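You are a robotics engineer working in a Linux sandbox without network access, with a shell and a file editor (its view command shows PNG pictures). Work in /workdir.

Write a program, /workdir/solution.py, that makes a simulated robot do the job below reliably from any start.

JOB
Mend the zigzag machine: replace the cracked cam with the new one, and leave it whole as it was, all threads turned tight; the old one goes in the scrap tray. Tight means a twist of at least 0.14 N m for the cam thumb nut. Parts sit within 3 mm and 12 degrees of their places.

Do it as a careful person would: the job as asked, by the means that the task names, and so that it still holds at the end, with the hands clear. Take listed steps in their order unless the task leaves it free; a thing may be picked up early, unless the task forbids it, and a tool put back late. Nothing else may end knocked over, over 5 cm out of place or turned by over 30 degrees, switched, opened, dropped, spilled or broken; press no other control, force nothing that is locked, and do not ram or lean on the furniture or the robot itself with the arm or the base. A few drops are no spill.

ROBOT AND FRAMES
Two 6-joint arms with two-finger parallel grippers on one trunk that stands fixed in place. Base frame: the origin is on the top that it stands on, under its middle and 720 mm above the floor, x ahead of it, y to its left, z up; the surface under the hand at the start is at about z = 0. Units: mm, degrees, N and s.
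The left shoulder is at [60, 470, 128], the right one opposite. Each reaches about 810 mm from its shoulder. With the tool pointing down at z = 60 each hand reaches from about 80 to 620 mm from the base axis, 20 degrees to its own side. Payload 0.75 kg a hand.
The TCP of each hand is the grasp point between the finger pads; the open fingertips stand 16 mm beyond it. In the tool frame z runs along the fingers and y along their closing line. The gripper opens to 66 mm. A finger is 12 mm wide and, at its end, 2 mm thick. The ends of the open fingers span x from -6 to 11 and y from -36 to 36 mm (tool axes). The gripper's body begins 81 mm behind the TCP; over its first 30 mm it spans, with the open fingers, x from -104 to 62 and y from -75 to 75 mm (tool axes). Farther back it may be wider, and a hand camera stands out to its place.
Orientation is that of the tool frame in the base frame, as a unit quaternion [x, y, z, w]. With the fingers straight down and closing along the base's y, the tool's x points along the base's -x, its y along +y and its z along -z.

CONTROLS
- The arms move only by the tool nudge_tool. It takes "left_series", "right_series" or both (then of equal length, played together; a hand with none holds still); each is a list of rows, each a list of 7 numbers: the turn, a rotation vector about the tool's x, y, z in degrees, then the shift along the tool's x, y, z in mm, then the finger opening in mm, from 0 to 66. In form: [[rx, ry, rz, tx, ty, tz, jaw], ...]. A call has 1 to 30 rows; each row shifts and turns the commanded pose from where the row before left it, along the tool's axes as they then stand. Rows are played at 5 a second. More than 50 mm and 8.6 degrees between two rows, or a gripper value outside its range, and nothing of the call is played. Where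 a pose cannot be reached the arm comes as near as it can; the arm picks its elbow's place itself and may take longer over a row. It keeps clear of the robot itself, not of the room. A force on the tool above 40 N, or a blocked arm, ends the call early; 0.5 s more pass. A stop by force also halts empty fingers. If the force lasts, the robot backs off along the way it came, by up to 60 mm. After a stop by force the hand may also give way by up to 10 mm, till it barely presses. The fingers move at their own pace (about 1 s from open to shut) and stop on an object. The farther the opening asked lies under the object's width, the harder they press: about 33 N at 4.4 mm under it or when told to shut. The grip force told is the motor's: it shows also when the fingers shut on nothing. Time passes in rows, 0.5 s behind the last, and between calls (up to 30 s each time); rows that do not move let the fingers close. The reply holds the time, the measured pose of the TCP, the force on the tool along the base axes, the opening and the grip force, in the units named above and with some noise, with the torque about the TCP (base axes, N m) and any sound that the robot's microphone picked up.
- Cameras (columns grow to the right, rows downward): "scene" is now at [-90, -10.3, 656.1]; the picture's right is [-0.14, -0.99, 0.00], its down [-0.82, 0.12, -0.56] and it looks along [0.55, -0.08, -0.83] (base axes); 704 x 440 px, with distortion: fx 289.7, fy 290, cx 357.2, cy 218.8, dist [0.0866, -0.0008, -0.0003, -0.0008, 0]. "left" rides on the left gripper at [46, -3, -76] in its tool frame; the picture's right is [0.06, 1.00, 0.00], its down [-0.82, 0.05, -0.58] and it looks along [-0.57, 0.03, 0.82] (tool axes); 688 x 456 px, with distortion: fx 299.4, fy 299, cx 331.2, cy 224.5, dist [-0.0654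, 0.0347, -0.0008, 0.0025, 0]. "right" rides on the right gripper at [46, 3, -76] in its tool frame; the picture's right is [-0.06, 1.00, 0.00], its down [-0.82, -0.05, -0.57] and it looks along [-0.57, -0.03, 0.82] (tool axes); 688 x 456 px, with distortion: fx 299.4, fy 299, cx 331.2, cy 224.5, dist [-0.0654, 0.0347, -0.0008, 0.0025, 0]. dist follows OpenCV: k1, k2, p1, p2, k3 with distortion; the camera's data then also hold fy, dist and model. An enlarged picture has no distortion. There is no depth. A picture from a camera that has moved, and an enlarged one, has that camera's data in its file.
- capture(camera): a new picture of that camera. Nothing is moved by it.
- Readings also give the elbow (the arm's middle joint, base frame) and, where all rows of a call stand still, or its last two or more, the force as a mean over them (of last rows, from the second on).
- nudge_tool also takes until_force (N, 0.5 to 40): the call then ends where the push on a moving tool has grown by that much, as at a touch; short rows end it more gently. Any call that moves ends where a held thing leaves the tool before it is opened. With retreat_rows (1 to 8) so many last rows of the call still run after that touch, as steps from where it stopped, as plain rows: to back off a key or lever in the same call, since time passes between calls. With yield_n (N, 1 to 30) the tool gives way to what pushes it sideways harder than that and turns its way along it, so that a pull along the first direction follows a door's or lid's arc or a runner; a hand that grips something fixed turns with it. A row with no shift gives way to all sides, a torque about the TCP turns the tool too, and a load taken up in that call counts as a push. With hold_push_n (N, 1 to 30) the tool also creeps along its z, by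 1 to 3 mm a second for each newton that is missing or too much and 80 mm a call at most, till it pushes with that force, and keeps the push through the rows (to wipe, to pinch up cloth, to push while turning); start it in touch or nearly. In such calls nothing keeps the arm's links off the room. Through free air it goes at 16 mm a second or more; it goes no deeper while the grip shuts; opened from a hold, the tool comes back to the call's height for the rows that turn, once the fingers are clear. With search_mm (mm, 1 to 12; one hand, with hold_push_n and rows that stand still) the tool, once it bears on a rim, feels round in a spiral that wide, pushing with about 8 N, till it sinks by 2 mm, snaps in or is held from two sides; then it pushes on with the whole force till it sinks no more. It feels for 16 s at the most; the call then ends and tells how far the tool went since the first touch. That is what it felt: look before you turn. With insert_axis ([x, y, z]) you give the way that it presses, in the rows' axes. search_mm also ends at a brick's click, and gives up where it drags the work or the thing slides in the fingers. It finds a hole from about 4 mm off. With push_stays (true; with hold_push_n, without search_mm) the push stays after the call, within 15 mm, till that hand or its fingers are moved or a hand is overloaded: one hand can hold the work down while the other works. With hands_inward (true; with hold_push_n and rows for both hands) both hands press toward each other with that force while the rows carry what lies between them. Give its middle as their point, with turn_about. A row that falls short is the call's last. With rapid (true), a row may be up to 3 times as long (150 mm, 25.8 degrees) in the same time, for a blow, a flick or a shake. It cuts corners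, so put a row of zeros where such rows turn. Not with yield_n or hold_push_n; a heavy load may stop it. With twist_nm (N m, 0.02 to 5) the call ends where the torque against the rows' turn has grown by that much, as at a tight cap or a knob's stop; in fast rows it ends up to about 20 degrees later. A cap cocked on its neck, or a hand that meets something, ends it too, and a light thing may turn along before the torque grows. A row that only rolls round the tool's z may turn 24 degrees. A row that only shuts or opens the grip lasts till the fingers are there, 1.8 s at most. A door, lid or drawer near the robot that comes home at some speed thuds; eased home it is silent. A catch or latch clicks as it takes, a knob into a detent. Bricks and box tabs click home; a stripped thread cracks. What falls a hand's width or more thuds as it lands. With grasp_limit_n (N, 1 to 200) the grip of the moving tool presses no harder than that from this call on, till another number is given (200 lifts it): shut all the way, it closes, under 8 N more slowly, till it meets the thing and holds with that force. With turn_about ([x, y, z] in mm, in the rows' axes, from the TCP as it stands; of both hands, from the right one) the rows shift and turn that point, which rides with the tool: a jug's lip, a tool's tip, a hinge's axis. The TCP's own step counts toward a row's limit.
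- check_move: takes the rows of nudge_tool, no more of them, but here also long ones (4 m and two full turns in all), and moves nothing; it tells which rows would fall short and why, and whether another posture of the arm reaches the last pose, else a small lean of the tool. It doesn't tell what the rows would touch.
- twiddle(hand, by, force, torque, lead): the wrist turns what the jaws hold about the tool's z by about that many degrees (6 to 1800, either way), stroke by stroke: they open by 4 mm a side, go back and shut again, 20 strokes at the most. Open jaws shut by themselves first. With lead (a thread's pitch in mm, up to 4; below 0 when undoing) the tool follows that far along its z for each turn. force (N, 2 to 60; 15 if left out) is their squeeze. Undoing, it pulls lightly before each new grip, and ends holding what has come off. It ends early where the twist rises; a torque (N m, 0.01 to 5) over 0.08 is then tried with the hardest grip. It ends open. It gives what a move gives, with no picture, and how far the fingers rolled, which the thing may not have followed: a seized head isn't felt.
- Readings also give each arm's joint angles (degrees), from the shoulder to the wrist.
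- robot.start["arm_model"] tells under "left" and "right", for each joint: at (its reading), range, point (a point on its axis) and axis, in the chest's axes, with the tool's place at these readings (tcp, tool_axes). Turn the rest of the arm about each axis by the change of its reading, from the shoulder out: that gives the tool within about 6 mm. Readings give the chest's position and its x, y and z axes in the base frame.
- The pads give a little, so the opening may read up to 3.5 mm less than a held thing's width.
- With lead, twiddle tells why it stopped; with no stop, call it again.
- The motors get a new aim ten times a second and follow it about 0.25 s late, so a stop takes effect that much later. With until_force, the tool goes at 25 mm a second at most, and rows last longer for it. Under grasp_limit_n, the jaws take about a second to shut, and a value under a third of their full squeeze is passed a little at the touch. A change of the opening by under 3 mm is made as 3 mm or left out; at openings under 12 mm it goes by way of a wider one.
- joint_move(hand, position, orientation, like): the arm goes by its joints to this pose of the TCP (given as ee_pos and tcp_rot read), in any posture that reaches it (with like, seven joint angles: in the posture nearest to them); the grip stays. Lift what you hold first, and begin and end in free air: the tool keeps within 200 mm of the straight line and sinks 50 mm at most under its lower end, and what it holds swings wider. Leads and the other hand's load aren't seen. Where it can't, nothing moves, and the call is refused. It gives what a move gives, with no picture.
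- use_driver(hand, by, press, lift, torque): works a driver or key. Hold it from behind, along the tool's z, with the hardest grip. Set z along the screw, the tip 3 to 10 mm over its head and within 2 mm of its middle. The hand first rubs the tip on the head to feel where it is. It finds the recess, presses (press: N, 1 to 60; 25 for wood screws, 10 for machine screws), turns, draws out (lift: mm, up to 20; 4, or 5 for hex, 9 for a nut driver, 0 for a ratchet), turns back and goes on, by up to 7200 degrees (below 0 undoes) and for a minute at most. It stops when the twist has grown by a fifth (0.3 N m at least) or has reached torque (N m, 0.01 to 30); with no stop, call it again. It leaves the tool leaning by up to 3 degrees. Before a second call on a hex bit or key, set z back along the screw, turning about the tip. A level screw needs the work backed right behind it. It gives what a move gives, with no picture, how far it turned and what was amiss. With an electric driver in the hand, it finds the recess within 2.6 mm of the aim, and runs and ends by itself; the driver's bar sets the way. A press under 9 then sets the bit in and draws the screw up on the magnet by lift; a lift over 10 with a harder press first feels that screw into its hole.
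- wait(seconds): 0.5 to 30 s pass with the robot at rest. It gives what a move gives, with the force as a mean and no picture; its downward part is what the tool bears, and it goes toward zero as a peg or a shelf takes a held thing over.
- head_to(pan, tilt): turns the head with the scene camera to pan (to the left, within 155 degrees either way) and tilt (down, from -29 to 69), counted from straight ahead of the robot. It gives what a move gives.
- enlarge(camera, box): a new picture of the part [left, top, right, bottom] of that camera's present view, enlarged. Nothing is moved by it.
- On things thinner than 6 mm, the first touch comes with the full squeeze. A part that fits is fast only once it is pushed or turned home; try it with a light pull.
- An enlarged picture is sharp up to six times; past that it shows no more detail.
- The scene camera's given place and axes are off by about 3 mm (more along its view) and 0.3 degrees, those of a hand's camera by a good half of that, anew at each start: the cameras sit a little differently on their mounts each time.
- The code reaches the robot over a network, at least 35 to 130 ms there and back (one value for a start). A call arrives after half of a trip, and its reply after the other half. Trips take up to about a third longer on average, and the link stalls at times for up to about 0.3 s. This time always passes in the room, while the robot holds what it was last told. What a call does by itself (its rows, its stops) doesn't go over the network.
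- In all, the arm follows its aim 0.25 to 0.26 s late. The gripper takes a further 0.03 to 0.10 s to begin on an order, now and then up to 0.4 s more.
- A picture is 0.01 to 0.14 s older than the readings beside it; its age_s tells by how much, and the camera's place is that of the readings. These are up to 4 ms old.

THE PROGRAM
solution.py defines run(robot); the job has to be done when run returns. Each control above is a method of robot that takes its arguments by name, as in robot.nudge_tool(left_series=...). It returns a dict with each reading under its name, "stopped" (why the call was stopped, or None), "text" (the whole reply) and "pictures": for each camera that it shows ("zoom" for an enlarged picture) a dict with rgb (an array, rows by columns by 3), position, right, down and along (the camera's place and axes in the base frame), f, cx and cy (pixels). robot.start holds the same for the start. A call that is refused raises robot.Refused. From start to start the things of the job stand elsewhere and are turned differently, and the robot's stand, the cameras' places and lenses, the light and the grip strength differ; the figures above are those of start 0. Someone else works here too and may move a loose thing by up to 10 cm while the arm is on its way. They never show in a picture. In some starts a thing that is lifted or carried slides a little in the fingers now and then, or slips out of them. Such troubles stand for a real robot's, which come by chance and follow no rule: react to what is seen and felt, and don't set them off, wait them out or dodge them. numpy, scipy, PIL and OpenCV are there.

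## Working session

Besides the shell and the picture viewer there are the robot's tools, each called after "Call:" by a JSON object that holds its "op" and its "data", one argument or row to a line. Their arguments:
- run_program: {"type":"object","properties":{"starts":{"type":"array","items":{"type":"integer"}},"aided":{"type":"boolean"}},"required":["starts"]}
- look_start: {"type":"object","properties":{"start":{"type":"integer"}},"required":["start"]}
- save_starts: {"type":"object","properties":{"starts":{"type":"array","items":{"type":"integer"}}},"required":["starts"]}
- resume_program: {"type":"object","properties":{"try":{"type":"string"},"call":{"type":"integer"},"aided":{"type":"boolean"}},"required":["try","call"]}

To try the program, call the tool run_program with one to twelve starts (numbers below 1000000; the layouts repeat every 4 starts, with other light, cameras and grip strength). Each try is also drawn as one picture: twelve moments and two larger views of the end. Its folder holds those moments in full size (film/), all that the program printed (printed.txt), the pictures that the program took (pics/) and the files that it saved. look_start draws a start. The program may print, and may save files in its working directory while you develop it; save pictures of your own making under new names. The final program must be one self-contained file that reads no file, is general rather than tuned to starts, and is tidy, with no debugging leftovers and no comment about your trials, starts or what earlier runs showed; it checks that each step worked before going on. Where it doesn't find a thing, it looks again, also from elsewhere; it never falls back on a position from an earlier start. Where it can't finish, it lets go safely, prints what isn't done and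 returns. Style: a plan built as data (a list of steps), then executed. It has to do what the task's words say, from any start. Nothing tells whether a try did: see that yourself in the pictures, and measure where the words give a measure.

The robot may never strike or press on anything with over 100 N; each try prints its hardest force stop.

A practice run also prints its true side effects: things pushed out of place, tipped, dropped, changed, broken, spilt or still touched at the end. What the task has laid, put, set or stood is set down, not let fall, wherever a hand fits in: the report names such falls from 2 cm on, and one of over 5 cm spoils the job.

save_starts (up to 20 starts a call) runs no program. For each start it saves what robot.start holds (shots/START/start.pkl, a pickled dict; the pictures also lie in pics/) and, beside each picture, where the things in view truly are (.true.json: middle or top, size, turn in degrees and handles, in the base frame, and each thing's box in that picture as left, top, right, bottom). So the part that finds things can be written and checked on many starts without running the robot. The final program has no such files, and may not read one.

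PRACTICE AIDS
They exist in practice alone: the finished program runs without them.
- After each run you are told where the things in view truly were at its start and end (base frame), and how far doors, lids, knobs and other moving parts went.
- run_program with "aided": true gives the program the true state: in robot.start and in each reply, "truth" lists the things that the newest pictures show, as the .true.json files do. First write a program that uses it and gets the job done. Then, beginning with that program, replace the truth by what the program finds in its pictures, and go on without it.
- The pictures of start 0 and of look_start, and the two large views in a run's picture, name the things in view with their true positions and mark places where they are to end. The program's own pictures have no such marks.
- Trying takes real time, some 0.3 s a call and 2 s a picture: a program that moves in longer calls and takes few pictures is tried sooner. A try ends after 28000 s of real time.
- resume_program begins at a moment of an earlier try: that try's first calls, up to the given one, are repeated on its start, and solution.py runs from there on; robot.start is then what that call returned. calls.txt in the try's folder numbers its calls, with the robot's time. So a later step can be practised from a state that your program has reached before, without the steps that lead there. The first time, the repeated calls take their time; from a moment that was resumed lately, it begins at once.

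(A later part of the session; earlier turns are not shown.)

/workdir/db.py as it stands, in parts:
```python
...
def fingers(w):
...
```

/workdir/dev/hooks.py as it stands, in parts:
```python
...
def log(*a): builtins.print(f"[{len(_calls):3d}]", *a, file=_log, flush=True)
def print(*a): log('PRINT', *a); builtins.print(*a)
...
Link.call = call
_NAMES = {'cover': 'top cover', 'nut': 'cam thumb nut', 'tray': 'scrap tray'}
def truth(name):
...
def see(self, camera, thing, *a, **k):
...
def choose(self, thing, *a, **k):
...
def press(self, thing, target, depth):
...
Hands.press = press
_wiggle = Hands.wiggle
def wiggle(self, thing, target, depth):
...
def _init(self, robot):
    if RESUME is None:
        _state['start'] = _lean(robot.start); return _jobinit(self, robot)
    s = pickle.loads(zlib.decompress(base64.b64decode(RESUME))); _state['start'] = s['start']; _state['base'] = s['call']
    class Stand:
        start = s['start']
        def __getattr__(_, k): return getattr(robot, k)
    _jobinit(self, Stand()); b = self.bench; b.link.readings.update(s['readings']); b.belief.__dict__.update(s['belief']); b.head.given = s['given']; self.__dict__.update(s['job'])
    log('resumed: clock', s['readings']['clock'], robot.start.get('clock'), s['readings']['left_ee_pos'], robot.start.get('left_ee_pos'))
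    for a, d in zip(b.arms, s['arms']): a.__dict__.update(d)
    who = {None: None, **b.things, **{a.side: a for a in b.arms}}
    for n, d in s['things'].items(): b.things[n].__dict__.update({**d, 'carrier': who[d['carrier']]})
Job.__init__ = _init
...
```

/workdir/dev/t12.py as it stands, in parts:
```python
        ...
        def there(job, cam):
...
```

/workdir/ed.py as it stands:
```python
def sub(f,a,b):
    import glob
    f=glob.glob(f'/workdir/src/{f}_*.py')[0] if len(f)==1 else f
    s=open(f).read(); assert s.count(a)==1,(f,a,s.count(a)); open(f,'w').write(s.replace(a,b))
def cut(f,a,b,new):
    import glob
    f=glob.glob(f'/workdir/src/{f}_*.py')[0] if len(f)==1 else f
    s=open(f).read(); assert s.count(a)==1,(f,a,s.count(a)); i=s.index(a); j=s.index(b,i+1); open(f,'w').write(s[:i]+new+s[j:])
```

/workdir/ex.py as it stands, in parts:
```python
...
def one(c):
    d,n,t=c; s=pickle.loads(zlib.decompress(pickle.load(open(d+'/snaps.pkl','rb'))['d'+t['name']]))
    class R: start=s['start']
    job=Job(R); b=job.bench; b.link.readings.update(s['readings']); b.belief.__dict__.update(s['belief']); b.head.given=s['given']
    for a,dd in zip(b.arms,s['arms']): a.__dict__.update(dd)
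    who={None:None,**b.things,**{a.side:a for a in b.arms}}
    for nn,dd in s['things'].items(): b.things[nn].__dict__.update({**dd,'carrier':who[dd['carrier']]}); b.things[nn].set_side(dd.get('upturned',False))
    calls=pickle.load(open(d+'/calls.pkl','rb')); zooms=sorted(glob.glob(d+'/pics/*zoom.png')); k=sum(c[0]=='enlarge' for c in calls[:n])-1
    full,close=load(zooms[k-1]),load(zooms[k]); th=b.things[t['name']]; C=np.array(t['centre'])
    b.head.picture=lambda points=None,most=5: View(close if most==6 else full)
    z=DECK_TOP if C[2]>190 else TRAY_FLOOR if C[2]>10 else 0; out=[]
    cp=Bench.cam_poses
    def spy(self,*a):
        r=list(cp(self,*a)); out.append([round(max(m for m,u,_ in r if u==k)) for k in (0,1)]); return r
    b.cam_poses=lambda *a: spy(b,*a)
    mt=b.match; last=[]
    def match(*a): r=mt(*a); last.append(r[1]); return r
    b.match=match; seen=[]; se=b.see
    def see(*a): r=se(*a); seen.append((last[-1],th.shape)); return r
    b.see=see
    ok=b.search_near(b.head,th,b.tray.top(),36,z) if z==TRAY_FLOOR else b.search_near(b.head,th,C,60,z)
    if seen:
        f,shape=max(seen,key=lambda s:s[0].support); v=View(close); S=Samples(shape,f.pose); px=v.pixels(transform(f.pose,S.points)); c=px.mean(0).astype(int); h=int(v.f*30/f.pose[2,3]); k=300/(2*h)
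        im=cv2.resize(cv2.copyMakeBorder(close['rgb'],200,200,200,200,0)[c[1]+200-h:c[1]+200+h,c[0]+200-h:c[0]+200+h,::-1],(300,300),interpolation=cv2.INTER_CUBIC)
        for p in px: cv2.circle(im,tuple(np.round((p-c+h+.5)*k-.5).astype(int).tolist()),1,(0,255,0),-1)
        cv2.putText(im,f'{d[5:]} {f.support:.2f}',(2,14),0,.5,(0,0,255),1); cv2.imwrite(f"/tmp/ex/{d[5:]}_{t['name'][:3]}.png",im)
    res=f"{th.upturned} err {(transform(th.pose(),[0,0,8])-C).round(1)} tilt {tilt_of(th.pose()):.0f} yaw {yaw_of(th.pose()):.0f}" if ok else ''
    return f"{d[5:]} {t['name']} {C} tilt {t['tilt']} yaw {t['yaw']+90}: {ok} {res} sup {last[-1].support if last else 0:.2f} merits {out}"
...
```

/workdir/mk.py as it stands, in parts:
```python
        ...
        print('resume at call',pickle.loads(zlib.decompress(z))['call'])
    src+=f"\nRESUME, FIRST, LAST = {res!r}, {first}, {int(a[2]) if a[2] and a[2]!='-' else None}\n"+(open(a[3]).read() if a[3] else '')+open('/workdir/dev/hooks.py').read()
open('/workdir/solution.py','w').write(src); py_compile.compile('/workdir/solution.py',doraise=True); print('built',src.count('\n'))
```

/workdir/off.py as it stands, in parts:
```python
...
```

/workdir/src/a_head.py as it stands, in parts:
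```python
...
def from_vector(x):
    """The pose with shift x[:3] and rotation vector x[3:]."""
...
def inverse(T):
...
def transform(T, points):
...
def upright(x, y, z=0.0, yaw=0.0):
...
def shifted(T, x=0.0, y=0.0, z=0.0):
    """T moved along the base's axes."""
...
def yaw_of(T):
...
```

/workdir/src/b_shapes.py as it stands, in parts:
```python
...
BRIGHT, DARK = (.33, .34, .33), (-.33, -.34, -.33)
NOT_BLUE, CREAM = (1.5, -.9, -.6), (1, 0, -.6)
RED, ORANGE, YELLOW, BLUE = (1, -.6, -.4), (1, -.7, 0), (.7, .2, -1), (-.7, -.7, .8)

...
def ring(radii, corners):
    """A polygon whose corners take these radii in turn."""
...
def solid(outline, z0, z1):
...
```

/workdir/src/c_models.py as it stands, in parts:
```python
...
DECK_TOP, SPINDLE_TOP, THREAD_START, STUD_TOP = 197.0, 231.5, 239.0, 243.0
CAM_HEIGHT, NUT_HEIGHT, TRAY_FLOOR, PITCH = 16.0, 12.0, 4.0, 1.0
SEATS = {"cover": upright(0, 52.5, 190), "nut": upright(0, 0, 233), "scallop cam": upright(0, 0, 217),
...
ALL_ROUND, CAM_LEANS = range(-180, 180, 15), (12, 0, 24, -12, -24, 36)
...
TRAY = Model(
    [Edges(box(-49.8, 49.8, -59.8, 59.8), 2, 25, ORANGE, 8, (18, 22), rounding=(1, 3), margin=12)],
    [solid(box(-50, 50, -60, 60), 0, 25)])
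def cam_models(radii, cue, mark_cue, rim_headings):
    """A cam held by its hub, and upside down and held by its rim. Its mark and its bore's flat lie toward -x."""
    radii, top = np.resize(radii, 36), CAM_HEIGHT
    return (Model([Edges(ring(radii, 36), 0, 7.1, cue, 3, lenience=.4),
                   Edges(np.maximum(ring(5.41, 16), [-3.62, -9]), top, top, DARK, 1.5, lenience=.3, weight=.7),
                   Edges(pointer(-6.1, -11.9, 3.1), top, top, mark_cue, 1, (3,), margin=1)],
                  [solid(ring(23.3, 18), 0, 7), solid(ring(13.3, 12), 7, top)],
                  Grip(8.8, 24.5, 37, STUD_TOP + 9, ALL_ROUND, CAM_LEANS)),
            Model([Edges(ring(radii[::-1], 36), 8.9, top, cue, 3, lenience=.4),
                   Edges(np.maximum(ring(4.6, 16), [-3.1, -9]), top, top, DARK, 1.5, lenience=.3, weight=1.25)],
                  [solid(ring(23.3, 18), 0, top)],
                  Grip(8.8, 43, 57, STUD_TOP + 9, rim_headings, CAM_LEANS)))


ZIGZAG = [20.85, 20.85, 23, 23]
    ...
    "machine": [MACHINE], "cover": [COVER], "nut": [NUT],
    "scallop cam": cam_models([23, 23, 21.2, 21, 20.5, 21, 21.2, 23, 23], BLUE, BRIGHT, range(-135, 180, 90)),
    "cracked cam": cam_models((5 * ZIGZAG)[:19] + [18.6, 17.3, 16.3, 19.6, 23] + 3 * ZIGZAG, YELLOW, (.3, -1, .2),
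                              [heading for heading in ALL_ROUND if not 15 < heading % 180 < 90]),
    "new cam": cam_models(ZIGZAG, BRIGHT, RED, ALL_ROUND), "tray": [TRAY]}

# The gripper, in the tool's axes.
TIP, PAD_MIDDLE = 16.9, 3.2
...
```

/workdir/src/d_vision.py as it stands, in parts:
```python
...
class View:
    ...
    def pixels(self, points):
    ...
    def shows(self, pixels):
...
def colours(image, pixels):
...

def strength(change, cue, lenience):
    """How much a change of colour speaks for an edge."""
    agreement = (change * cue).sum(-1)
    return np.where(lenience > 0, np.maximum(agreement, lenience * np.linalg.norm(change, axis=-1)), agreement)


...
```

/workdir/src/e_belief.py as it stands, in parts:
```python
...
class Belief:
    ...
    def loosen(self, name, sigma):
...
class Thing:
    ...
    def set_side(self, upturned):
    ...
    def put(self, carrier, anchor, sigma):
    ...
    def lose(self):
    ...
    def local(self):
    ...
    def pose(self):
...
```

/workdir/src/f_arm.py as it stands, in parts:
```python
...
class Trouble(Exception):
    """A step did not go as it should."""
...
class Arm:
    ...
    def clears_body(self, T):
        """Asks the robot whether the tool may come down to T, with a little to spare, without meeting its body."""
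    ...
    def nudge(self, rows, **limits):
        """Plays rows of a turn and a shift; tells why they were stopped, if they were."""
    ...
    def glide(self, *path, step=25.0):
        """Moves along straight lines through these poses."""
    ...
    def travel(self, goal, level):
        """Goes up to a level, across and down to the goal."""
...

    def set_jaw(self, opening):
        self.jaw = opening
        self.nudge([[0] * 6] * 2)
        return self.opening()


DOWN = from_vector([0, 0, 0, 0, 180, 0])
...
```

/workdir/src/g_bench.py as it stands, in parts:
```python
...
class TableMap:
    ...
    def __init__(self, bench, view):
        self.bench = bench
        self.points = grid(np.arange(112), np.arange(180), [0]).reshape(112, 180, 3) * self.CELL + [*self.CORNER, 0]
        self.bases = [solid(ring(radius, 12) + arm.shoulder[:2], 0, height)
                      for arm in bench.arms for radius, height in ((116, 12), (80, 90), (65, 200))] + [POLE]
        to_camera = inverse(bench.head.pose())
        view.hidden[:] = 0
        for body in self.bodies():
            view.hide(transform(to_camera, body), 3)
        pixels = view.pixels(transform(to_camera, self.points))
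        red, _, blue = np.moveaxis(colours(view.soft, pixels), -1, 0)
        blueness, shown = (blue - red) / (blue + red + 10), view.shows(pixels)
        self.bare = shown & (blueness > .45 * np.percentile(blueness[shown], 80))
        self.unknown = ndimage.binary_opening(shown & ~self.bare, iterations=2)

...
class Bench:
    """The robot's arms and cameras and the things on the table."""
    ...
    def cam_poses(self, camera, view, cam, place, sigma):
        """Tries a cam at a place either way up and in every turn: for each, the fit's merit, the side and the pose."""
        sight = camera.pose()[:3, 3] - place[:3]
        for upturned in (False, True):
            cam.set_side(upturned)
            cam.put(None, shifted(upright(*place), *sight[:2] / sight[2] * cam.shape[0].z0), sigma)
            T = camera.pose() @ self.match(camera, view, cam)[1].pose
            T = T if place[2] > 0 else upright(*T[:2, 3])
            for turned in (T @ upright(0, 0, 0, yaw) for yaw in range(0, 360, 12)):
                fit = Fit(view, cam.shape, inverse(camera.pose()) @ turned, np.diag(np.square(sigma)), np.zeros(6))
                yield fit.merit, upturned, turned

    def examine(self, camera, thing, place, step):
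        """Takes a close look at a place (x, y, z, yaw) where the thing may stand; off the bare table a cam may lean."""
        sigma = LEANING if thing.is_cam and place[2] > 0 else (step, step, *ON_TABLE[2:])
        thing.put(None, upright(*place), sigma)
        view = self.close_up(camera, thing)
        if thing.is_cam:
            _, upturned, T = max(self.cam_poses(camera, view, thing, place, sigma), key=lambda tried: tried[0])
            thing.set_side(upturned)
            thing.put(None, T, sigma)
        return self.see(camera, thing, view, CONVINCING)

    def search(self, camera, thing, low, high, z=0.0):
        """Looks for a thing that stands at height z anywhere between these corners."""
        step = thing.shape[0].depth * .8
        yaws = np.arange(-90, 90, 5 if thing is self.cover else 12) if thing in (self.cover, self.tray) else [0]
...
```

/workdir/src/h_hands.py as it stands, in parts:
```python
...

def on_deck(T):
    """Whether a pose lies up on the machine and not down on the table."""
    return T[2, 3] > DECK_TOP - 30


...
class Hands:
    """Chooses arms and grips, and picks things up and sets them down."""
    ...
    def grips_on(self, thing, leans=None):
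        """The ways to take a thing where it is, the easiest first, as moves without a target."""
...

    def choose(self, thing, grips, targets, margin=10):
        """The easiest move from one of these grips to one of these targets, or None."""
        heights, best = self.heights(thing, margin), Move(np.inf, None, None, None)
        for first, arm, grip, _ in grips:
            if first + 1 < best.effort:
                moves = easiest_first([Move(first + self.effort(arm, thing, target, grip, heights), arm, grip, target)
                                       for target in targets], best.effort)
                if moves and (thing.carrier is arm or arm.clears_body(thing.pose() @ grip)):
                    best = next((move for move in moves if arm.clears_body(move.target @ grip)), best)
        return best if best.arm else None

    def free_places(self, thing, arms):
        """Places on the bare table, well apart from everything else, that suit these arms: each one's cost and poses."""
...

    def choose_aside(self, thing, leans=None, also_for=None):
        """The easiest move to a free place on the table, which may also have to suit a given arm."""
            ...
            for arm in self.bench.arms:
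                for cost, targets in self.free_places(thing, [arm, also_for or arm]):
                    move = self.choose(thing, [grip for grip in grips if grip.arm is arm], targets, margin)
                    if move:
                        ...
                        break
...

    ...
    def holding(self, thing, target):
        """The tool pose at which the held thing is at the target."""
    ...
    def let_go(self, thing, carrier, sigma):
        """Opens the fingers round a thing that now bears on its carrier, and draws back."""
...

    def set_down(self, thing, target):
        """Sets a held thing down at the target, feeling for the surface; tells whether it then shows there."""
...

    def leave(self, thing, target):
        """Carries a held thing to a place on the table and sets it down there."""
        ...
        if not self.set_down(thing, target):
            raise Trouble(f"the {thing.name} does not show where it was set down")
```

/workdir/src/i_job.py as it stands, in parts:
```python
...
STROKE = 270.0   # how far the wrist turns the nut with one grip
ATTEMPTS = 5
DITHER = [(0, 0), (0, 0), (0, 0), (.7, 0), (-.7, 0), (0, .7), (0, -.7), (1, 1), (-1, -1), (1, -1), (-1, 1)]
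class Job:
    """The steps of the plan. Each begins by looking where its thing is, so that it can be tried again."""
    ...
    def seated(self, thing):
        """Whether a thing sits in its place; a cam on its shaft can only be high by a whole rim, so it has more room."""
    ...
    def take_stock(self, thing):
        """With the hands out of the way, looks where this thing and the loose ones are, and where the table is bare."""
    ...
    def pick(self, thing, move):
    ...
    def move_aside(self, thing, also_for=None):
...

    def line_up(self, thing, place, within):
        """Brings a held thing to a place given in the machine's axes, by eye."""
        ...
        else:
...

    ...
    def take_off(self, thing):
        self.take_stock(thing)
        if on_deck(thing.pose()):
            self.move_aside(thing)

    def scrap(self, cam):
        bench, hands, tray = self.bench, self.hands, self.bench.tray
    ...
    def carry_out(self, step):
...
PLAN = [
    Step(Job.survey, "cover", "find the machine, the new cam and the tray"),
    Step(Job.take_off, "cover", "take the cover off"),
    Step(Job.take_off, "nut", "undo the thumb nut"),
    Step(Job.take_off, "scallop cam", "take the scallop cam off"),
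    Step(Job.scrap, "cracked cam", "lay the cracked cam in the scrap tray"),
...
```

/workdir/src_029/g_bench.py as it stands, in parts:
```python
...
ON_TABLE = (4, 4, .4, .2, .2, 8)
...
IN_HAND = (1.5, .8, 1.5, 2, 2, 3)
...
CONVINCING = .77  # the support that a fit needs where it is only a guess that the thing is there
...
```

View /tmp/t.png

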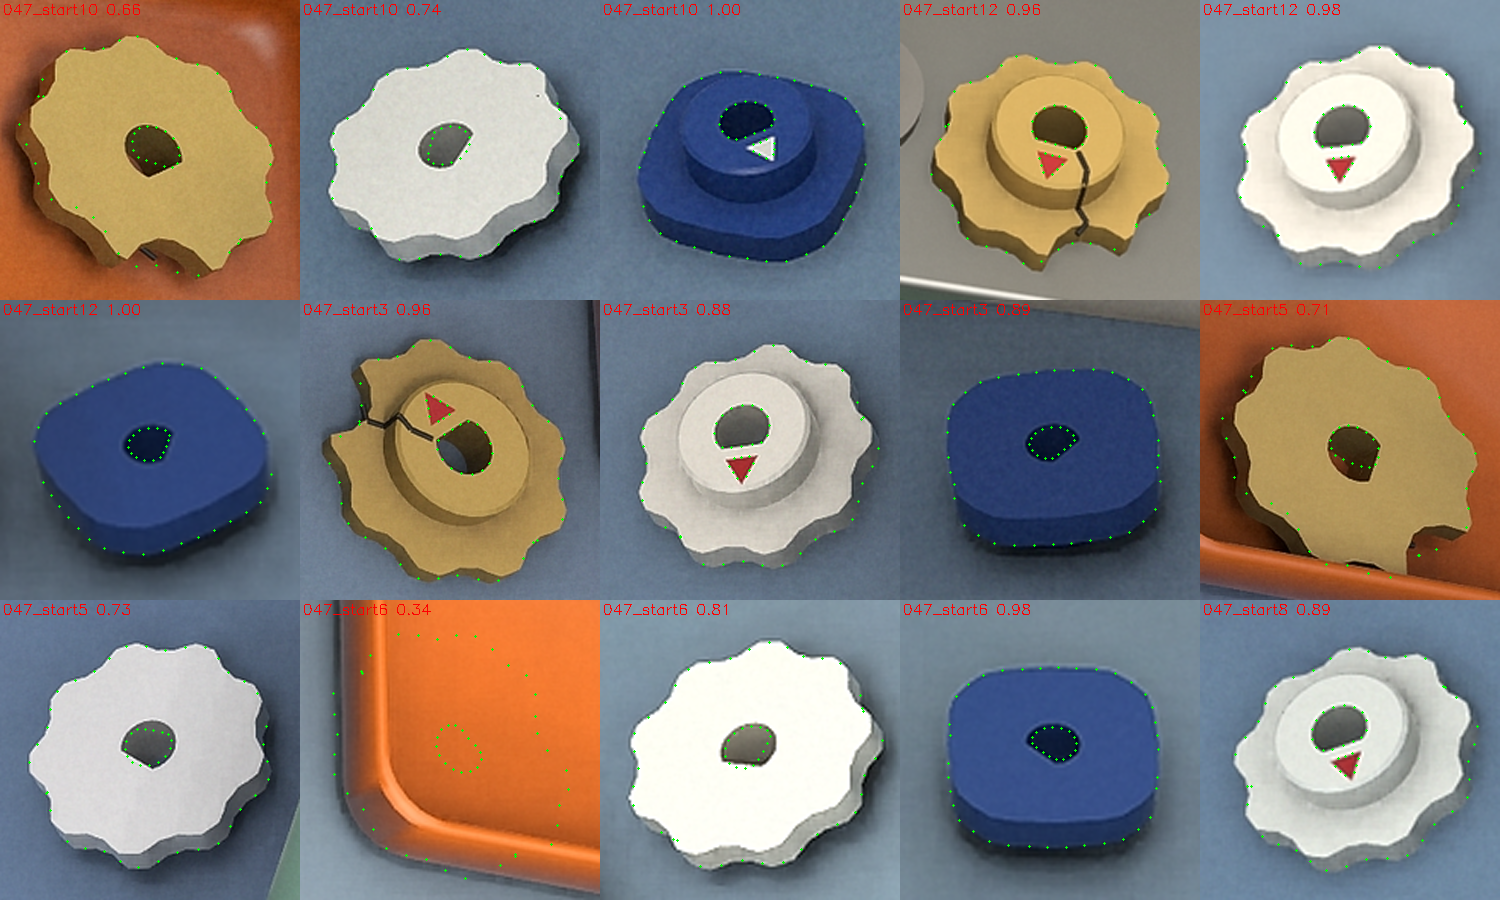

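```bash
cd /workdir && python3 - <<'EOF'
import sys; sys.path.insert(0,'/workdir')
from ed import *
sub('c','ring(4.6, 16), [-3.1, -9]','ring(5.0, 16), [-3.3, -9]')
sub('c',"+ 3 * ZIGZAG, YELLOW, (.3, -1, .2),","+ 3 * ZIGZAG, OCHRE, (.3, -1, .2),")
sub('b','RED, ORANGE, YELLOW, BLUE = (1, -.6, -.4), (1, -.7, 0), (.7, .2, -1), (-.7, -.7, .8)','RED, ORANGE, OCHRE, YELLOW, BLUE = (1, -.6, -.4), (1, -.7, 0), (-.2, 1.4, -1.1), (.7, .2, -1), (-.7, -.7, .8)')
EOF
python3 ex.py 'runs/047_*'
```

```text
047_start10 scallop cam [471. 227.   8.] tilt 0 yaw 40.0: True False err [-0.4  3.   0. ] tilt 0 yaw 40 sup 1.00 merits [[56, 51]]
047_start10 cracked cam [ 152. -282.   12.] tilt 180 yaw 213.0: True True err [2.9 1.1 3. ] tilt 1 yaw 34 sup 0.84 merits [[30, 47]]
047_start10 new cam [272. 424.   8.] tilt 180 yaw 263.0: True True err [-2.7  1.   0.1] tilt 0 yaw 84 sup 0.98 merits [[26, 55]]
047_start12 scallop cam [566. 260.   8.] tilt 180 yaw 270.0: True True err [ 3.4 -3.7  0. ] tilt 0 yaw 88 sup 1.00 merits [[38, 56]]
047_start12 cracked cam [185. -37. 205.] tilt 0 yaw -8.0: True False err [ 0.7 -3.3  2.3] tilt 0 yaw -8 sup 0.96 merits [[54, 40]]
047_start12 new cam [185. 292.   8.] tilt 0 yaw 17.0: True False err [ 2.8 -3.8  0.1] tilt 0 yaw 17 sup 0.98 merits [[55, 32]]
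047_start3 scallop cam [589. 223.   8.] tilt 180 yaw 242.0: True True err [ 1.  -3.5  0.1] tilt 0 yaw 62 sup 1.00 merits [[35, 56]]
047_start3 cracked cam [  96. -182.    8.] tilt 0 yaw 220.0: True False err [-0.  -3.2  0.1] tilt 0 yaw -141 sup 0.95 merits [[53, 33]]
047_start3 new cam [168. 279.   8.] tilt 0 yaw 19.0: True False err [-0.5 -3.6  0.1] tilt 0 yaw 19 sup 0.88 merits [[49, 35]]
047_start5 scallop cam [357. 167.   8.] tilt 0 yaw 191.0: False  sup 0.00 merits []
047_start5 cracked cam [ 121. -241.   12.] tilt 180 yaw 250.0: True True err [ 6.7 -4.5 -0.4] tilt 3 yaw 29 sup 0.78 merits [[28, 41], [31, 42], [31, 41]]
047_start5 new cam [170. 268.   8.] tilt 180 yaw 159.0: True True err [ 2.7 -3.5  0.1] tilt 0 yaw -20 sup 0.94 merits [[25, 50]]
047_start6 scallop cam [515.  83.   8.] tilt 180 yaw 147.0: True True err [3.5 4.4 0. ] tilt 0 yaw -33 sup 1.00 merits [[36, 56]]
047_start6 cracked cam [ 159. -283.   12.] tilt 0 yaw -4.0: True False err [4.2 1.6 3.3] tilt 0 yaw -4 sup 0.93 merits [[52, 32]]
047_start6 new cam [156. 367.   8.] tilt 180 yaw 183.0: True True err [-0.5  1.2  0.1] tilt 0 yaw 4 sup 0.96 merits [[30, 54]]
047_start8 new cam [167. 319.   8.] tilt 0 yaw 33.0: True False err [ 2. -1.  0.] tilt 0 yaw 33 sup 0.89 merits [[50, 35]]
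```

View /tmp/t.png

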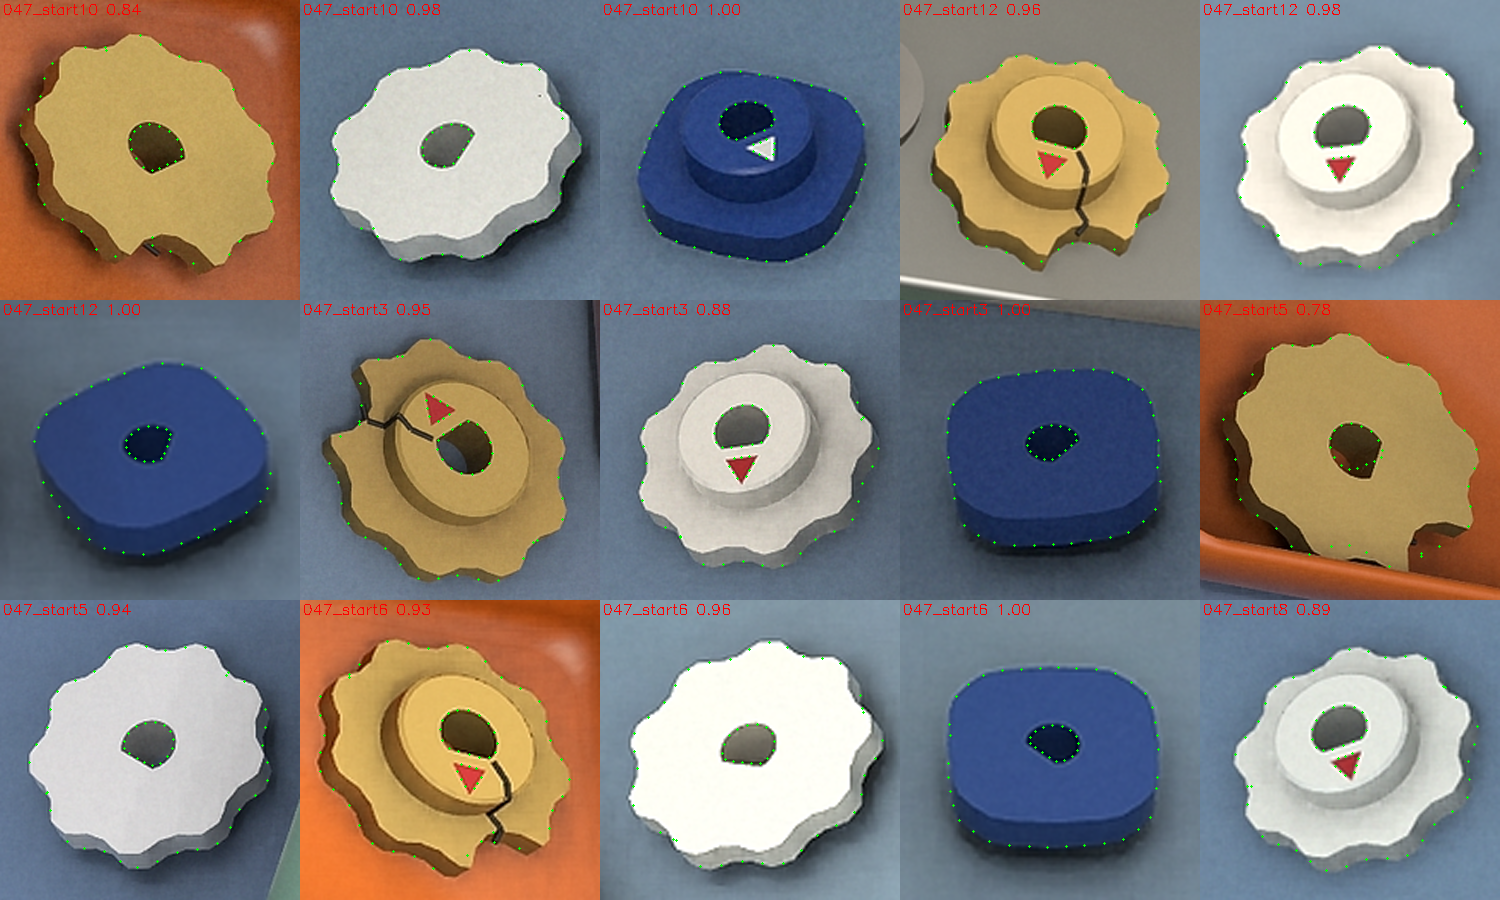

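```bash
cd /workdir && python3 - <<'EOF'
import sys; sys.path.insert(0,'/workdir')
from ed import *
sub('c','BLUE, BRIGHT, range(-135, 180, 90)),','BLUE, BRIGHT,\n                              [heading for heading in ALL_ROUND if 25 < heading % 90 < 65]),')
sub('c','if not 15 < heading % 180 < 90]','if not 25 < heading % 180 < 95]')
sub('g','yield fit.merit, upturned, turned','yield fit.merit - 4 * upturned, upturned, turned  # the plain underside is the easier to mistake')
sub('h','''            raise Trouble(f"the {thing.name} does not show where it was set down")
''','''            raise Trouble(f"the {thing.name} does not show where it was set down")

    def roll_over(self, cam, grip):
        """Stands a cam that is held upside down on its rim, and rolls it onto its face between light fingers."""
        arm = cam.carrier
        on_edge = upright(0, 0, 12.5, yaw_of(grip @ DOWN)) @ from_vector([CAM_RADIUS, 0, 0, 0, 90, 0])
        cam.put(arm, cam.local() @ on_edge, IN_HAND)
        try:
            target = self.choose_aside(cam).target
            self.travel(arm, self.holding(cam, shifted(target, z=25)))
            arm.glide(self.holding(cam, shifted(target, z=6)), step=8)
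            self.touch_down(cam, target)
            start = cam.pose()
            arm.set_jaw(0, grasp_limit_n=4)
            arc = [CAM_RADIUS * np.array([-np.sin(a), 0, np.cos(a) - 1]) for a in np.radians(range(10, 61, 10))]
            arm.glide(*(self.holding(cam, start @ pose(shift - (0, 0, 2))) for shift in arc), step=2)
        finally:
            arm.set_jaw(arm.jaw, grasp_limit_n=200)
        self.let_go(cam, None, ON_TABLE)
        cam.lose()
''')
cut('h','    def set_down(','    def leave(','''    def touch_down(self, thing, target):
        """Lowers a held thing to the target, feeling for the surface."""
        thing.carrier.glide(self.holding(thing, shifted(target, z=6)), step=8)
        for depth in (5, 10, 15):
            height = self.press(thing, target, depth)
            if height > 3 - depth:
                break
        if height > 12:
            raise Trouble(f"the {thing.name} does not get down to where it is to be left")

    def set_down(self, thing, target):
        """Sets a held thing down at the target; tells whether it then shows there."""
        arm = thing.carrier
        self.belief.loosen(thing.name, IN_HAND)
        self.bench.see(arm.camera, thing)
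        self.touch_down(thing, target)
        self.let_go(thing, None, ON_TABLE)
        thing.anchor[2, 3] = target[2, 3]
        return self.bench.see(arm.camera, thing)

''')
sub('h','''            arm.glide(self.holding(cam, shifted(target, z=6)), step=8)
            self.touch_down(cam''','''            self.touch_down(cam''')
sub('f','''    def set_jaw(self, opening):
        self.jaw = opening
        self.nudge([[0] * 6] * 2)''','''    def set_jaw(self, opening, **limits):
        self.jaw = opening
        self.nudge([[0] * 6] * 2, **limits)''')
sub('c','CAM_HEIGHT, NUT_HEIGHT, TRAY_FLOOR, PITCH = 16.0, 12.0, 4.0, 1.0','CAM_HEIGHT, CAM_RADIUS, NUT_HEIGHT, TRAY_FLOOR, PITCH = 16.0, 22.0, 12.0, 4.0, 1.0')
sub('i','''    def line_up(self''','''    def turn_over(self, cam):
        """Turns an upturned cam the right way up; the hand has to lean far back to take it for that."""
        move = next((move for move in self.hands.grips_on(cam, (-36,))[:6] if move.arm.clears_body(cam.pose() @ move.grip)),
                    None)
        if move:
            self.pick(cam, move)
            self.hands.roll_over(cam, move.grip)
        else:
            self.move_aside(cam)

    def line_up(self''')
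sub('i','''        self.take_stock(thing)
        if not self.seated(thing):''','''        self.take_stock(thing)
        if thing.upturned:
            self.turn_over(thing)
            raise Trouble(f"the {thing.name} lay upside down")
        if not self.seated(thing):''')
sub('i','ATTEMPTS = 5','ATTEMPTS = 8')
sub('dev/hooks.py',"b.things[n].__dict__.update({**d, 'carrier': who[d['carrier']]})","b.things[n].__dict__.update({**d, 'carrier': who[d['carrier']]}); b.things[n].set_side(d.get('upturned', False))")
sub('dev/hooks.py',"'tray': 'scrap tray'}","'tray': 'scrap tray'}; ATTEMPTS = globals().get('FEW', ATTEMPTS)")
EOF
cat > dev/flip.py <<'EOF'
FEW = 4
def experiment(robot):
    job = Job(robot)
    for step in PLAN[5:7]:
        print(step.text, job.carry_out(step))
EOF
./mk.py 047_start6 "dnew cam" - dev/flip.py; grep -n "FIRST" dev/hooks.py | cut -c1-120
```

```text
resume at call 239
built 1783
103:PLAN[:] = [Step(_step(i, p[0], p[-1]), *p[1:]) for i, p in enumerate(PLAN)][FIRST:LAST]
```

Call:
{"op": "resume_program", "data": {
  "try": "047_start6",
  "call": 239,
  "aided": true
}}

```text
start 6: the program ran to its end; ended at 1074 s after 373 calls; force stops 0; side effects: zz nut on the floor; picture: runs/048_start6/film.png
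truly, at the start (base frame, mm): new cam middle [165.0, 320.0, 8.0], turned -65.0 degrees; top cover middle [195.0, 57.0, 230.0], turned -90.0 degrees; scrap tray top [145.0, -260.0, 4.0], turned -90.0 degrees; leaflet middle [464.0, -315.0, 133.0], turned -74.0 degrees; fabric bolt middle [360.0, -800.0, 203.0], turned -91.0 degrees; scrap tray middle [145.0, -260.0, 13.0], turned -90.0 degrees
truly, at the end (base frame, mm): new cam middle [424.0, 439.0, 8.0], turned 68.0 degrees; scallop cam middle [195.0, 5.0, 225.0], turned -89.0 degrees; top cover middle [514.0, 440.0, 40.0], turned -60.0 degrees; cracked cam middle [195.0, 5.0, 209.0], turned -90.0 degrees; scrap tray top [145.0, -262.0, 4.0], turned -90.0 degrees; leaflet middle [464.0, -315.0, 133.0], turned -74.0 degrees; fabric bolt middle [360.0, -800.0, 203.0], turned -91.0 degrees; scrap tray middle [145.0, -262.0, 13.0], turned -90.0 degrees
fit the new cam: no hand can bring the new cam to a free place
while freeing the left hand: no hand can bring the new cam to a free place
while freeing the left hand: no hand can bring the new cam to a free place
while freeing the left hand: no hand can bring the new cam to a free place
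fit the new cam True
put the scallop cam back: no hand can bring the scallop cam to a free place
while freeing the left hand: no hand can bring the scallop cam to a free place
while freeing the left hand: no hand can bring the scallop cam to a free place
while freeing the left hand: no hand can bring the scallop cam to a free place
put the scallop cam back: no hand can bring the scallop cam to a free place
while freeing the left hand: no hand can bring the scallop cam to a free place
while freeing the left hand: no hand can bring the scallop cam to a free place
while freeing the left hand: no hand can bring the scallop cam to a free place
put the scallop cam back: the scallop cam had to be moved to a handier place first
put the scallop cam back True
```

```bash
cd /workdir && cp final_045.py solution.py; sed -n 1,75p runs/048_start6/log.txt | cut -c1-230
```

```text
[  0] resumed: clock 312.6 312.6 [303.2, 460.2, 324.3] [303.2, 460.1, 324.5]
[  0] === SNAP 5 call 239
[  0] === STEP 5 fit the new cam t 312.6 cpu 0
[  1]   see#0 machine by scene: ok  sup 1.00 n 100 step [-0.  -0.  -0.   0.   0.1 -0. ] m2 0.4 -> [197.5   6.7  -0.1] yaw 0.5 tilt 0.1 
[  2]   see#1 cover by scene: ok  sup 0.91 n 103 step [ 0.1  0.  -0.1 -0.  -0.  -0. ] m2 0.1 -> [513.1 445.8  -0.5] yaw 30.6 tilt 0.0 TRUE [514.0, 440.0, 40.0] yaw 30.0 tilt 0 z [0.0, 80.0]
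[  3]   see#2 tray by scene: ok  sup 1.00 n 80 step [-0. -0. -0. -0. -0.  0.] m2 0.0 -> [ 150.7 -261.5   -0. ] yaw 0.4 tilt 0.2 TRUE [145.0, -262.0, 13.0] yaw 0.0 tilt 0 z [0.0, 25.0]
[  4]   see#3 new cam by scene: BAD sup 0.20 n 7 step [ 3.7 -1.4  5.7  0.2  0.1 -1.7] m2 7.7  TRUE [156.0, 367.0, 8.0] yaw 183.0 tilt 180 z [0.0, 16.0]
[  5]   see#4 new cam by scene: BAD sup 0.21 n 14 step [-5.1  0.1 -8.  -0.   0.2  1.9] m2 13.6  TRUE [156.0, 367.0, 8.0] yaw 183.0 tilt 180 z [0.0, 16.0]
[  7]   see#7 new cam by scene: ok  sup 0.98 n 51 step [-0.  -0.   0.2  0.1 -0.   3.6] m2 0.4 -> [155.5 368.2   0.1] yaw 3.6 tilt 0.0 TRUE [156.0, 367.0, 8.0] yaw 183.0 tilt 180 z [0.0, 16.0]
[ 10]   l glide t=325 tips [158.5 366.2  61. ] miss [ 0.8 -0.8 -0.1] [-0.3 -0.6 -0.1] q [ 38  -5 136   7  82  11] F [2.4, -0.2, 3.7] jaw 56.5/0.1
[ 11]   see#8 new cam by left: ok  sup 0.96 n 50 step [ 0.3  1.  -0.1  0.1 -0.  -0.2] m2 0.2 -> [155.5 368.2   0.1] yaw 3.5 tilt 0.0 TRUE [156.0, 367.0, 8.0] yaw 183.0 tilt 180 z [0.0, 16.0]
[ 12]   l glide t=328 tips [159.2 366.1  25.7] miss [ 1.4 -1.  -0.5] [-0.4 -0.6 -0.4] q [ 38   0 138   7  74  10] F [1.6, -2.3, 3.7] jaw 56.5/0.0
[ 13]   l trim t=329 tips [158.9 366.3  25.9] miss [ 1.1 -0.8 -0.3] [-0.2 -0.6  0. ] q [ 38   0 138   7  74  10] F [3.4, -2.7, -2.8] jaw 56.5/0.0
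[ 14]   see#9 new cam by left: ok  sup 0.64 n 36 step [-0.4 -0.  -0.3  0.   0.  -0. ] m2 0.6 -> [155.4 368.2   0.1] yaw 3.5 tilt 0.0 TRUE [156.0, 367.0, 8.0] yaw 183.0 tilt 180 z [0.0, 16.0]
[ 15]   l glide t=332 tips [160.  366.1   6.6] miss [ 2.2 -1.  -0.4] [-0.  -0.7 -0.2] q [ 38   4 139   7  70  10] F [1.7, -1.4, 3.6] jaw 56.5/0.1
[ 16]   l trim t=334 tips [159.4 366.4   6.9] miss [ 1.7 -0.7 -0.1] [ 0.  -0.4 -0.2] q [ 38   4 139   7  70  10] F [2.8, -2.0, -0.6] jaw 56.5/0.1
[ 17]   l trim t=335 tips [159.2 366.6   6.7] miss [ 1.5 -0.5 -0.3] [ 0.  -0.4 -0.2] q [ 38   4 139   7  70  10] F [2.9, -2.3, -1.8] jaw 56.5/0.1
[ 18]   l trim t=336 tips [159.1 366.7   6.7] miss [ 1.4 -0.4 -0.3] [ 0.  -0.3 -0.2] q [ 38   4 139   7  70  10] F [3.4, -2.2, -1.0] jaw 56.5/0.1
[ 19]   l trim t=337 tips [158.9 366.8   6.7] miss [ 1.2 -0.3 -0.3] [ 0.  -0.3 -0.2] q [ 38   4 139   7  70  10] F [4.1, -1.9, -1.1] jaw 56.5/0.1
[ 20]   see#10 new cam by left: ok  sup 0.67 n 37 step [-0.1  0.  -0.1 -0.   0.  -0. ] m2 0.1 -> [155.4 368.2   0.1] yaw 3.5 tilt 0.0 TRUE [156.0, 367.0, 8.0] yaw 183.0 tilt 180 z [0.0, 16.0]
[ 21]   l set_jaw t=340 tips [157.7 367.    7.6] [0] {} -> 43.5 T [0.03, 0.09, -0.08] q [ 38   4 139   7  70  10] F [5.8, -3.6, 0.0] jaw 43.5/32.7
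[ 22]   see#11 new cam by left: ok  sup 0.67 n 32 step [-0.1  0.2 -0.  -0.1  0.  -0.2] m2 0.1 -> [155.4 368.9  -0.5] yaw 3.4 tilt 0.1 TRUE [156.0, 368.0, 8.0] yaw 183.0 tilt 180 z [0.0, 16.0]
[ 23]   l glide t=343 tips [158.4 367.2  27.9] miss [ 0.6 -0.3  0.9] [-0.1 -0.2 -0.2] q [ 38   0 138   7  75  10] F [-2.2, 0.1, -6.1] jaw 43.5/32.9
[ 23] choose new cam None cpu 0.0
[ 23] choose new cam None cpu 0.0
[ 23] choose new cam None cpu 0.0
[ 23] choose new cam None cpu 0.0
[ 23] choose new cam None cpu 0.0
[ 23] choose new cam None cpu 0.0
[ 23] choose new cam None cpu 0.0
[ 23] choose new cam None cpu 0.0
[ 23] choose new cam None cpu 0.0
[ 23] choose new cam None cpu 0.0
[ 23] choose new cam None cpu 0.0
[ 23] choose new cam None cpu 0.0
[ 23] choose new cam None cpu 0.0
[ 23] choose new cam None cpu 0.0
[ 23] choose new cam None cpu 0.0
[ 23] choose new cam None cpu 0.0
[ 23] choose new cam None cpu 0.0
[ 23] choose new cam None cpu 0.0
[ 23] choose new cam None cpu 0.0
[ 23] choose new cam None cpu 0.0
[ 23] choose new cam None cpu 0.0
[ 23] choose new cam None cpu 0.0
[ 23] choose new cam None cpu 0.0
[ 23] choose new cam None cpu 0.0
[ 23] choose new cam None cpu 0.0
[ 23] choose new cam None cpu 0.0
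[ 23] choose new cam None cpu 0.0
[ 23] choose new cam None cpu 0.0
[ 23] choose new cam None cpu 0.0
[ 23] choose new cam None cpu 0.0
[ 23] choose new cam None cpu 0.0
[ 23] choose new cam None cpu 0.0
[ 23] choose new cam None cpu 0.0
[ 23] choose new cam None cpu 0.0
[ 23] choose new cam None cpu 0.0
[ 23] choose new cam None cpu 0.0
[ 23] choose new cam None cpu 0.0
[ 23] choose new cam None cpu 0.0
[ 23] choose new cam None cpu 0.0
[ 23] choose new cam None cpu 0.0
[ 23] choose new cam None cpu 0.0
[ 23] choose new cam None cpu 0.0
[ 23] choose new cam None cpu 0.0
[ 23] choose new cam None cpu 0.0
[ 23] choose new cam None cpu 0.0
[ 23] choose new cam None cpu 0.0
[ 23] choose new cam None cpu 0.0
[ 23] choose new cam None cpu 0.0
[ 23] choose new cam None cpu 0.0
[ 23] choose new cam None cpu 0.0
[ 23] choose new cam None cpu 0.0
[ 23] choose new cam None cpu 0.0
```

```bash
cd /workdir && python3 - <<'EOF'
import sys; sys.path.insert(0,'/workdir')
from ed import *
s=open('src/h_hands.py').read(); i=s.index('    def roll_over('); open('src/h_hands.py','w').write(s[:i]+'''    def roll_over(self, cam, target):
        """Stands a held cam on its rim at the target, and rolls it onto its underside between light fingers."""
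        arm = cam.carrier
        self.travel(arm, self.holding(cam, shifted(target, z=25)))
        self.touch_down(cam, target)
        start, angles = cam.pose(), np.radians(range(10, 61, 10))
        arc = CAM_RADIUS * (np.outer(np.sin(angles), target[:3, 2]) + np.outer(np.cos(angles) - 1, (0, 0, 1))) - (0, 0, 2)
        try:
            arm.set_jaw(0, grasp_limit_n=4)
            arm.glide(*(self.holding(cam, shifted(start, *shift)) for shift in arc), step=2)
            self.let_go(cam, None, ON_TABLE)
        finally:
            arm.set_jaw(arm.jaw, grasp_limit_n=200)
        cam.lose()
''')
sub('h','''def on_deck(T):''','''def on_edge(grip):
    """The pose of an upturned cam that has been tipped about its grip's closing line till it stands on its rim."""
    return from_vector([0, 0, CAM_RADIUS, 0, -90, 0]) @ upright(0, 0, -12.5, -yaw_of(grip @ DOWN))


def on_deck(T):''')
sub('h','''    def choose(self, thing, grips, targets, margin=10):
        """The easiest move from one of these grips to one of these targets, or None."""''','''    def choose(self, thing, grips, places, margin=10, tipped=False):
        """The easiest move from one of these grips to one of these places, or None."""''')
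sub('h','''            if first + 1 < best.effort:
''','''            if first + 1 < best.effort:
                targets = [place @ on_edge(grip) if tipped else place for place in places]
''')
sub('h','def choose_aside(self, thing, leans=None, also_for=None):','def choose_aside(self, thing, leans=None, also_for=None, tipped=False):')
sub('h','''                for cost, targets in self.free_places(thing, [arm, also_for or arm]):
                    move = self.choose(thing, [grip for grip in grips if grip.arm is arm], targets, margin)''','''                for cost, places in self.free_places(thing, [arm, also_for or arm]):
                    move = self.choose(thing, [grip for grip in grips if grip.arm is arm], places, margin, tipped)''')
cut('i','    def turn_over(','    def line_up(','''    def turn_over(self, cam):
        """Turns an upturned cam the right way up, or first brings it to where the hand has room to lean for that."""
        try:
            move = self.hands.choose_aside(cam, (-36,), tipped=True)
        except Trouble:
            return self.move_aside(cam)
        self.pick(cam, move)
        self.hands.roll_over(cam, move.target)

''')
sub('g','''            thing.put(None, T, sigma)
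        return self.see(camera, thing, view, CONVINCING)''','''            thing.put(None, T, sigma)
            face = transform(inverse(camera.pose()) @ T, solid(ring(17, 24), *[thing.shape[0].z1] * 2))
            shade = np.median(blueness(view, view.pixels(face[None])))
            if min(CAM_BLUENESS, key=lambda name: abs(CAM_BLUENESS[name] - shade)) != thing.name:
                return False
        return self.see(camera, thing, view, CONVINCING)''')
sub('g','''        red, _, blue = np.moveaxis(colours(view.soft, pixels), -1, 0)
        blueness, shown = (blue - red) / (blue + red + 10), view.shows(pixels)
        self.bare = shown & (blueness > .45 * np.percentile(blueness[shown], 80))''','''        shade, shown = blueness(view, pixels), view.shows(pixels)
        self.bare = shown & (shade > .45 * np.percentile(shade[shown], 80))''')
sub('d','''def strength(''','''def blueness(view, pixels):
    red, _, blue = np.moveaxis(colours(view.soft, pixels), -1, 0)
    return (blue - red) / (blue + red + 10)


def strength(''')
sub('c','''"tray": [TRAY]}
''','''"tray": [TRAY]}
CAM_BLUENESS = {"cracked cam": -.42, "new cam": 0.0, "scallop cam": .45}
''')
sub('dev/hooks.py',"_wiggle = Hands.wiggle","""_blue = blueness
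def blueness(view, pixels):
    r = _blue(view, pixels)
    if r.size < 100: log('SHADE', np.median(r).round(2))
    return r
_wiggle = Hands.wiggle""")
sub('ex.py',"    cp=Bench.cam_poses","""    import off; bl=blueness
    def bb(v,p): r=bl(v,p); out.append(round(float(np.median(r)),2)); return r
    off.blueness=bb
    cp=Bench.cam_poses""")
EOF
python3 ex.py 'runs/047_*' | sed 's/\[[^]]*\] tilt/tilt/' | cut -c1-150; ./mk.py 047_start6 "dnew cam" - dev/flip.py
```

```text
047_start10 scallop cam tilt 0 yaw 40.0: True False err [-0.4  3.   0. ] tilt 0 yaw 40 sup 1.00 merits [[56, 47], 0.46]
047_start10 cracked cam tilt 180 yaw 213.0: True True err [2.9 1.1 3. ] tilt 1 yaw 34 sup 0.84 merits [[30, 43], -0.34]
047_start10 new cam tilt 180 yaw 263.0: True True err [-2.7  1.   0.1] tilt 0 yaw 84 sup 0.98 merits [[26, 51], -0.02]
047_start12 scallop cam tilt 180 yaw 270.0: True True err [ 3.4 -3.7  0. ] tilt 0 yaw 88 sup 1.00 merits [[38, 52], 0.41]
047_start12 cracked cam tilt 0 yaw -8.0: True False err [ 0.7 -3.3  2.3] tilt 0 yaw -8 sup 0.96 merits [[54, 36], -0.35]
047_start12 new cam tilt 0 yaw 17.0: True False err [ 2.8 -3.8  0.1] tilt 0 yaw 17 sup 0.98 merits [[55, 28], -0.05]
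047_start3 scallop cam tilt 180 yaw 242.0: True True err [ 1.  -3.5  0.1] tilt 0 yaw 62 sup 1.00 merits [[35, 52], 0.42]
047_start3 cracked cam tilt 0 yaw 220.0: True False err [-0.  -3.2  0.1] tilt 0 yaw -141 sup 0.95 merits [[53, 29], -0.34]
047_start3 new cam tilt 0 yaw 19.0: True False err [-0.5 -3.6  0.1] tilt 0 yaw 19 sup 0.88 merits [[49, 31], -0.04]
047_start5 scallop cam tilt 0 yaw 191.0: False  sup 0.00 merits []
047_start5 cracked cam tilt 180 yaw 250.0: True True err [ 6.7 -4.5 -0.4] tilt 3 yaw 29 sup 0.78 merits [[28, 37], -0.32, [31, 38], -0.31, [31, 37], -
047_start5 new cam tilt 180 yaw 159.0: True True err [ 2.7 -3.5  0.1] tilt 0 yaw -20 sup 0.94 merits [[25, 46], -0.0]
047_start6 scallop cam tilt 180 yaw 147.0: True True err [3.5 4.4 0. ] tilt 0 yaw -33 sup 1.00 merits [[36, 52], 0.4]
047_start6 cracked cam tilt 0 yaw -4.0: True False err [4.2 1.6 3.3] tilt 0 yaw -4 sup 0.93 merits [[52, 28], -0.37]
047_start6 new cam tilt 180 yaw 183.0: True True err [-0.5  1.2  0.1] tilt 0 yaw 4 sup 0.96 merits [[30, 50], -0.02]
047_start8 new cam tilt 0 yaw 33.0: True False err [ 2. -1.  0.] tilt 0 yaw 33 sup 0.89 merits [[50, 31], -0.01]
resume at call 239
built 1799
```

Call:
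{"op": "resume_program", "data": {
  "try": "047_start6",
  "call": 239,
  "aided": true
}}

```text
start 6: the program ran to its end; ended at 658 s after 236 calls; force stops 0; side effects: zz nut on the floor; zz cracked was dropped, not set down; picture: runs/049_start6/film.png
truly, at the start (base frame, mm): new cam middle [165.0, 320.0, 8.0], turned -65.0 degrees; top cover middle [195.0, 57.0, 230.0], turned -90.0 degrees; scrap tray top [145.0, -260.0, 4.0], turned -90.0 degrees; leaflet middle [464.0, -315.0, 133.0], turned -74.0 degrees; fabric bolt middle [360.0, -800.0, 203.0], turned -91.0 degrees; scrap tray middle [145.0, -260.0, 13.0], turned -90.0 degrees
truly, at the end (base frame, mm): new cam middle [195.0, 5.0, 209.0], turned -90.0 degrees; scallop cam middle [195.0, 5.0, 225.0], turned -92.0 degrees; top cover middle [514.0, 440.0, 40.0], turned -60.0 degrees; cracked cam middle [159.0, -283.0, 12.0], turned -94.0 degrees; scrap tray top [145.0, -262.0, 4.0], turned -90.0 degrees; leaflet middle [464.0, -315.0, 133.0], turned -74.0 degrees; fabric bolt middle [360.0, -800.0, 203.0], turned -91.0 degrees; scrap tray middle [145.0, -262.0, 13.0], turned -90.0 degrees
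fit the new cam: the new cam lay upside down
fit the new cam: the new cam lay upside down
fit the new cam True
put the scallop cam back: the scallop cam lay upside down
put the scallop cam back: the scallop cam lay upside down
put the scallop cam back True
```

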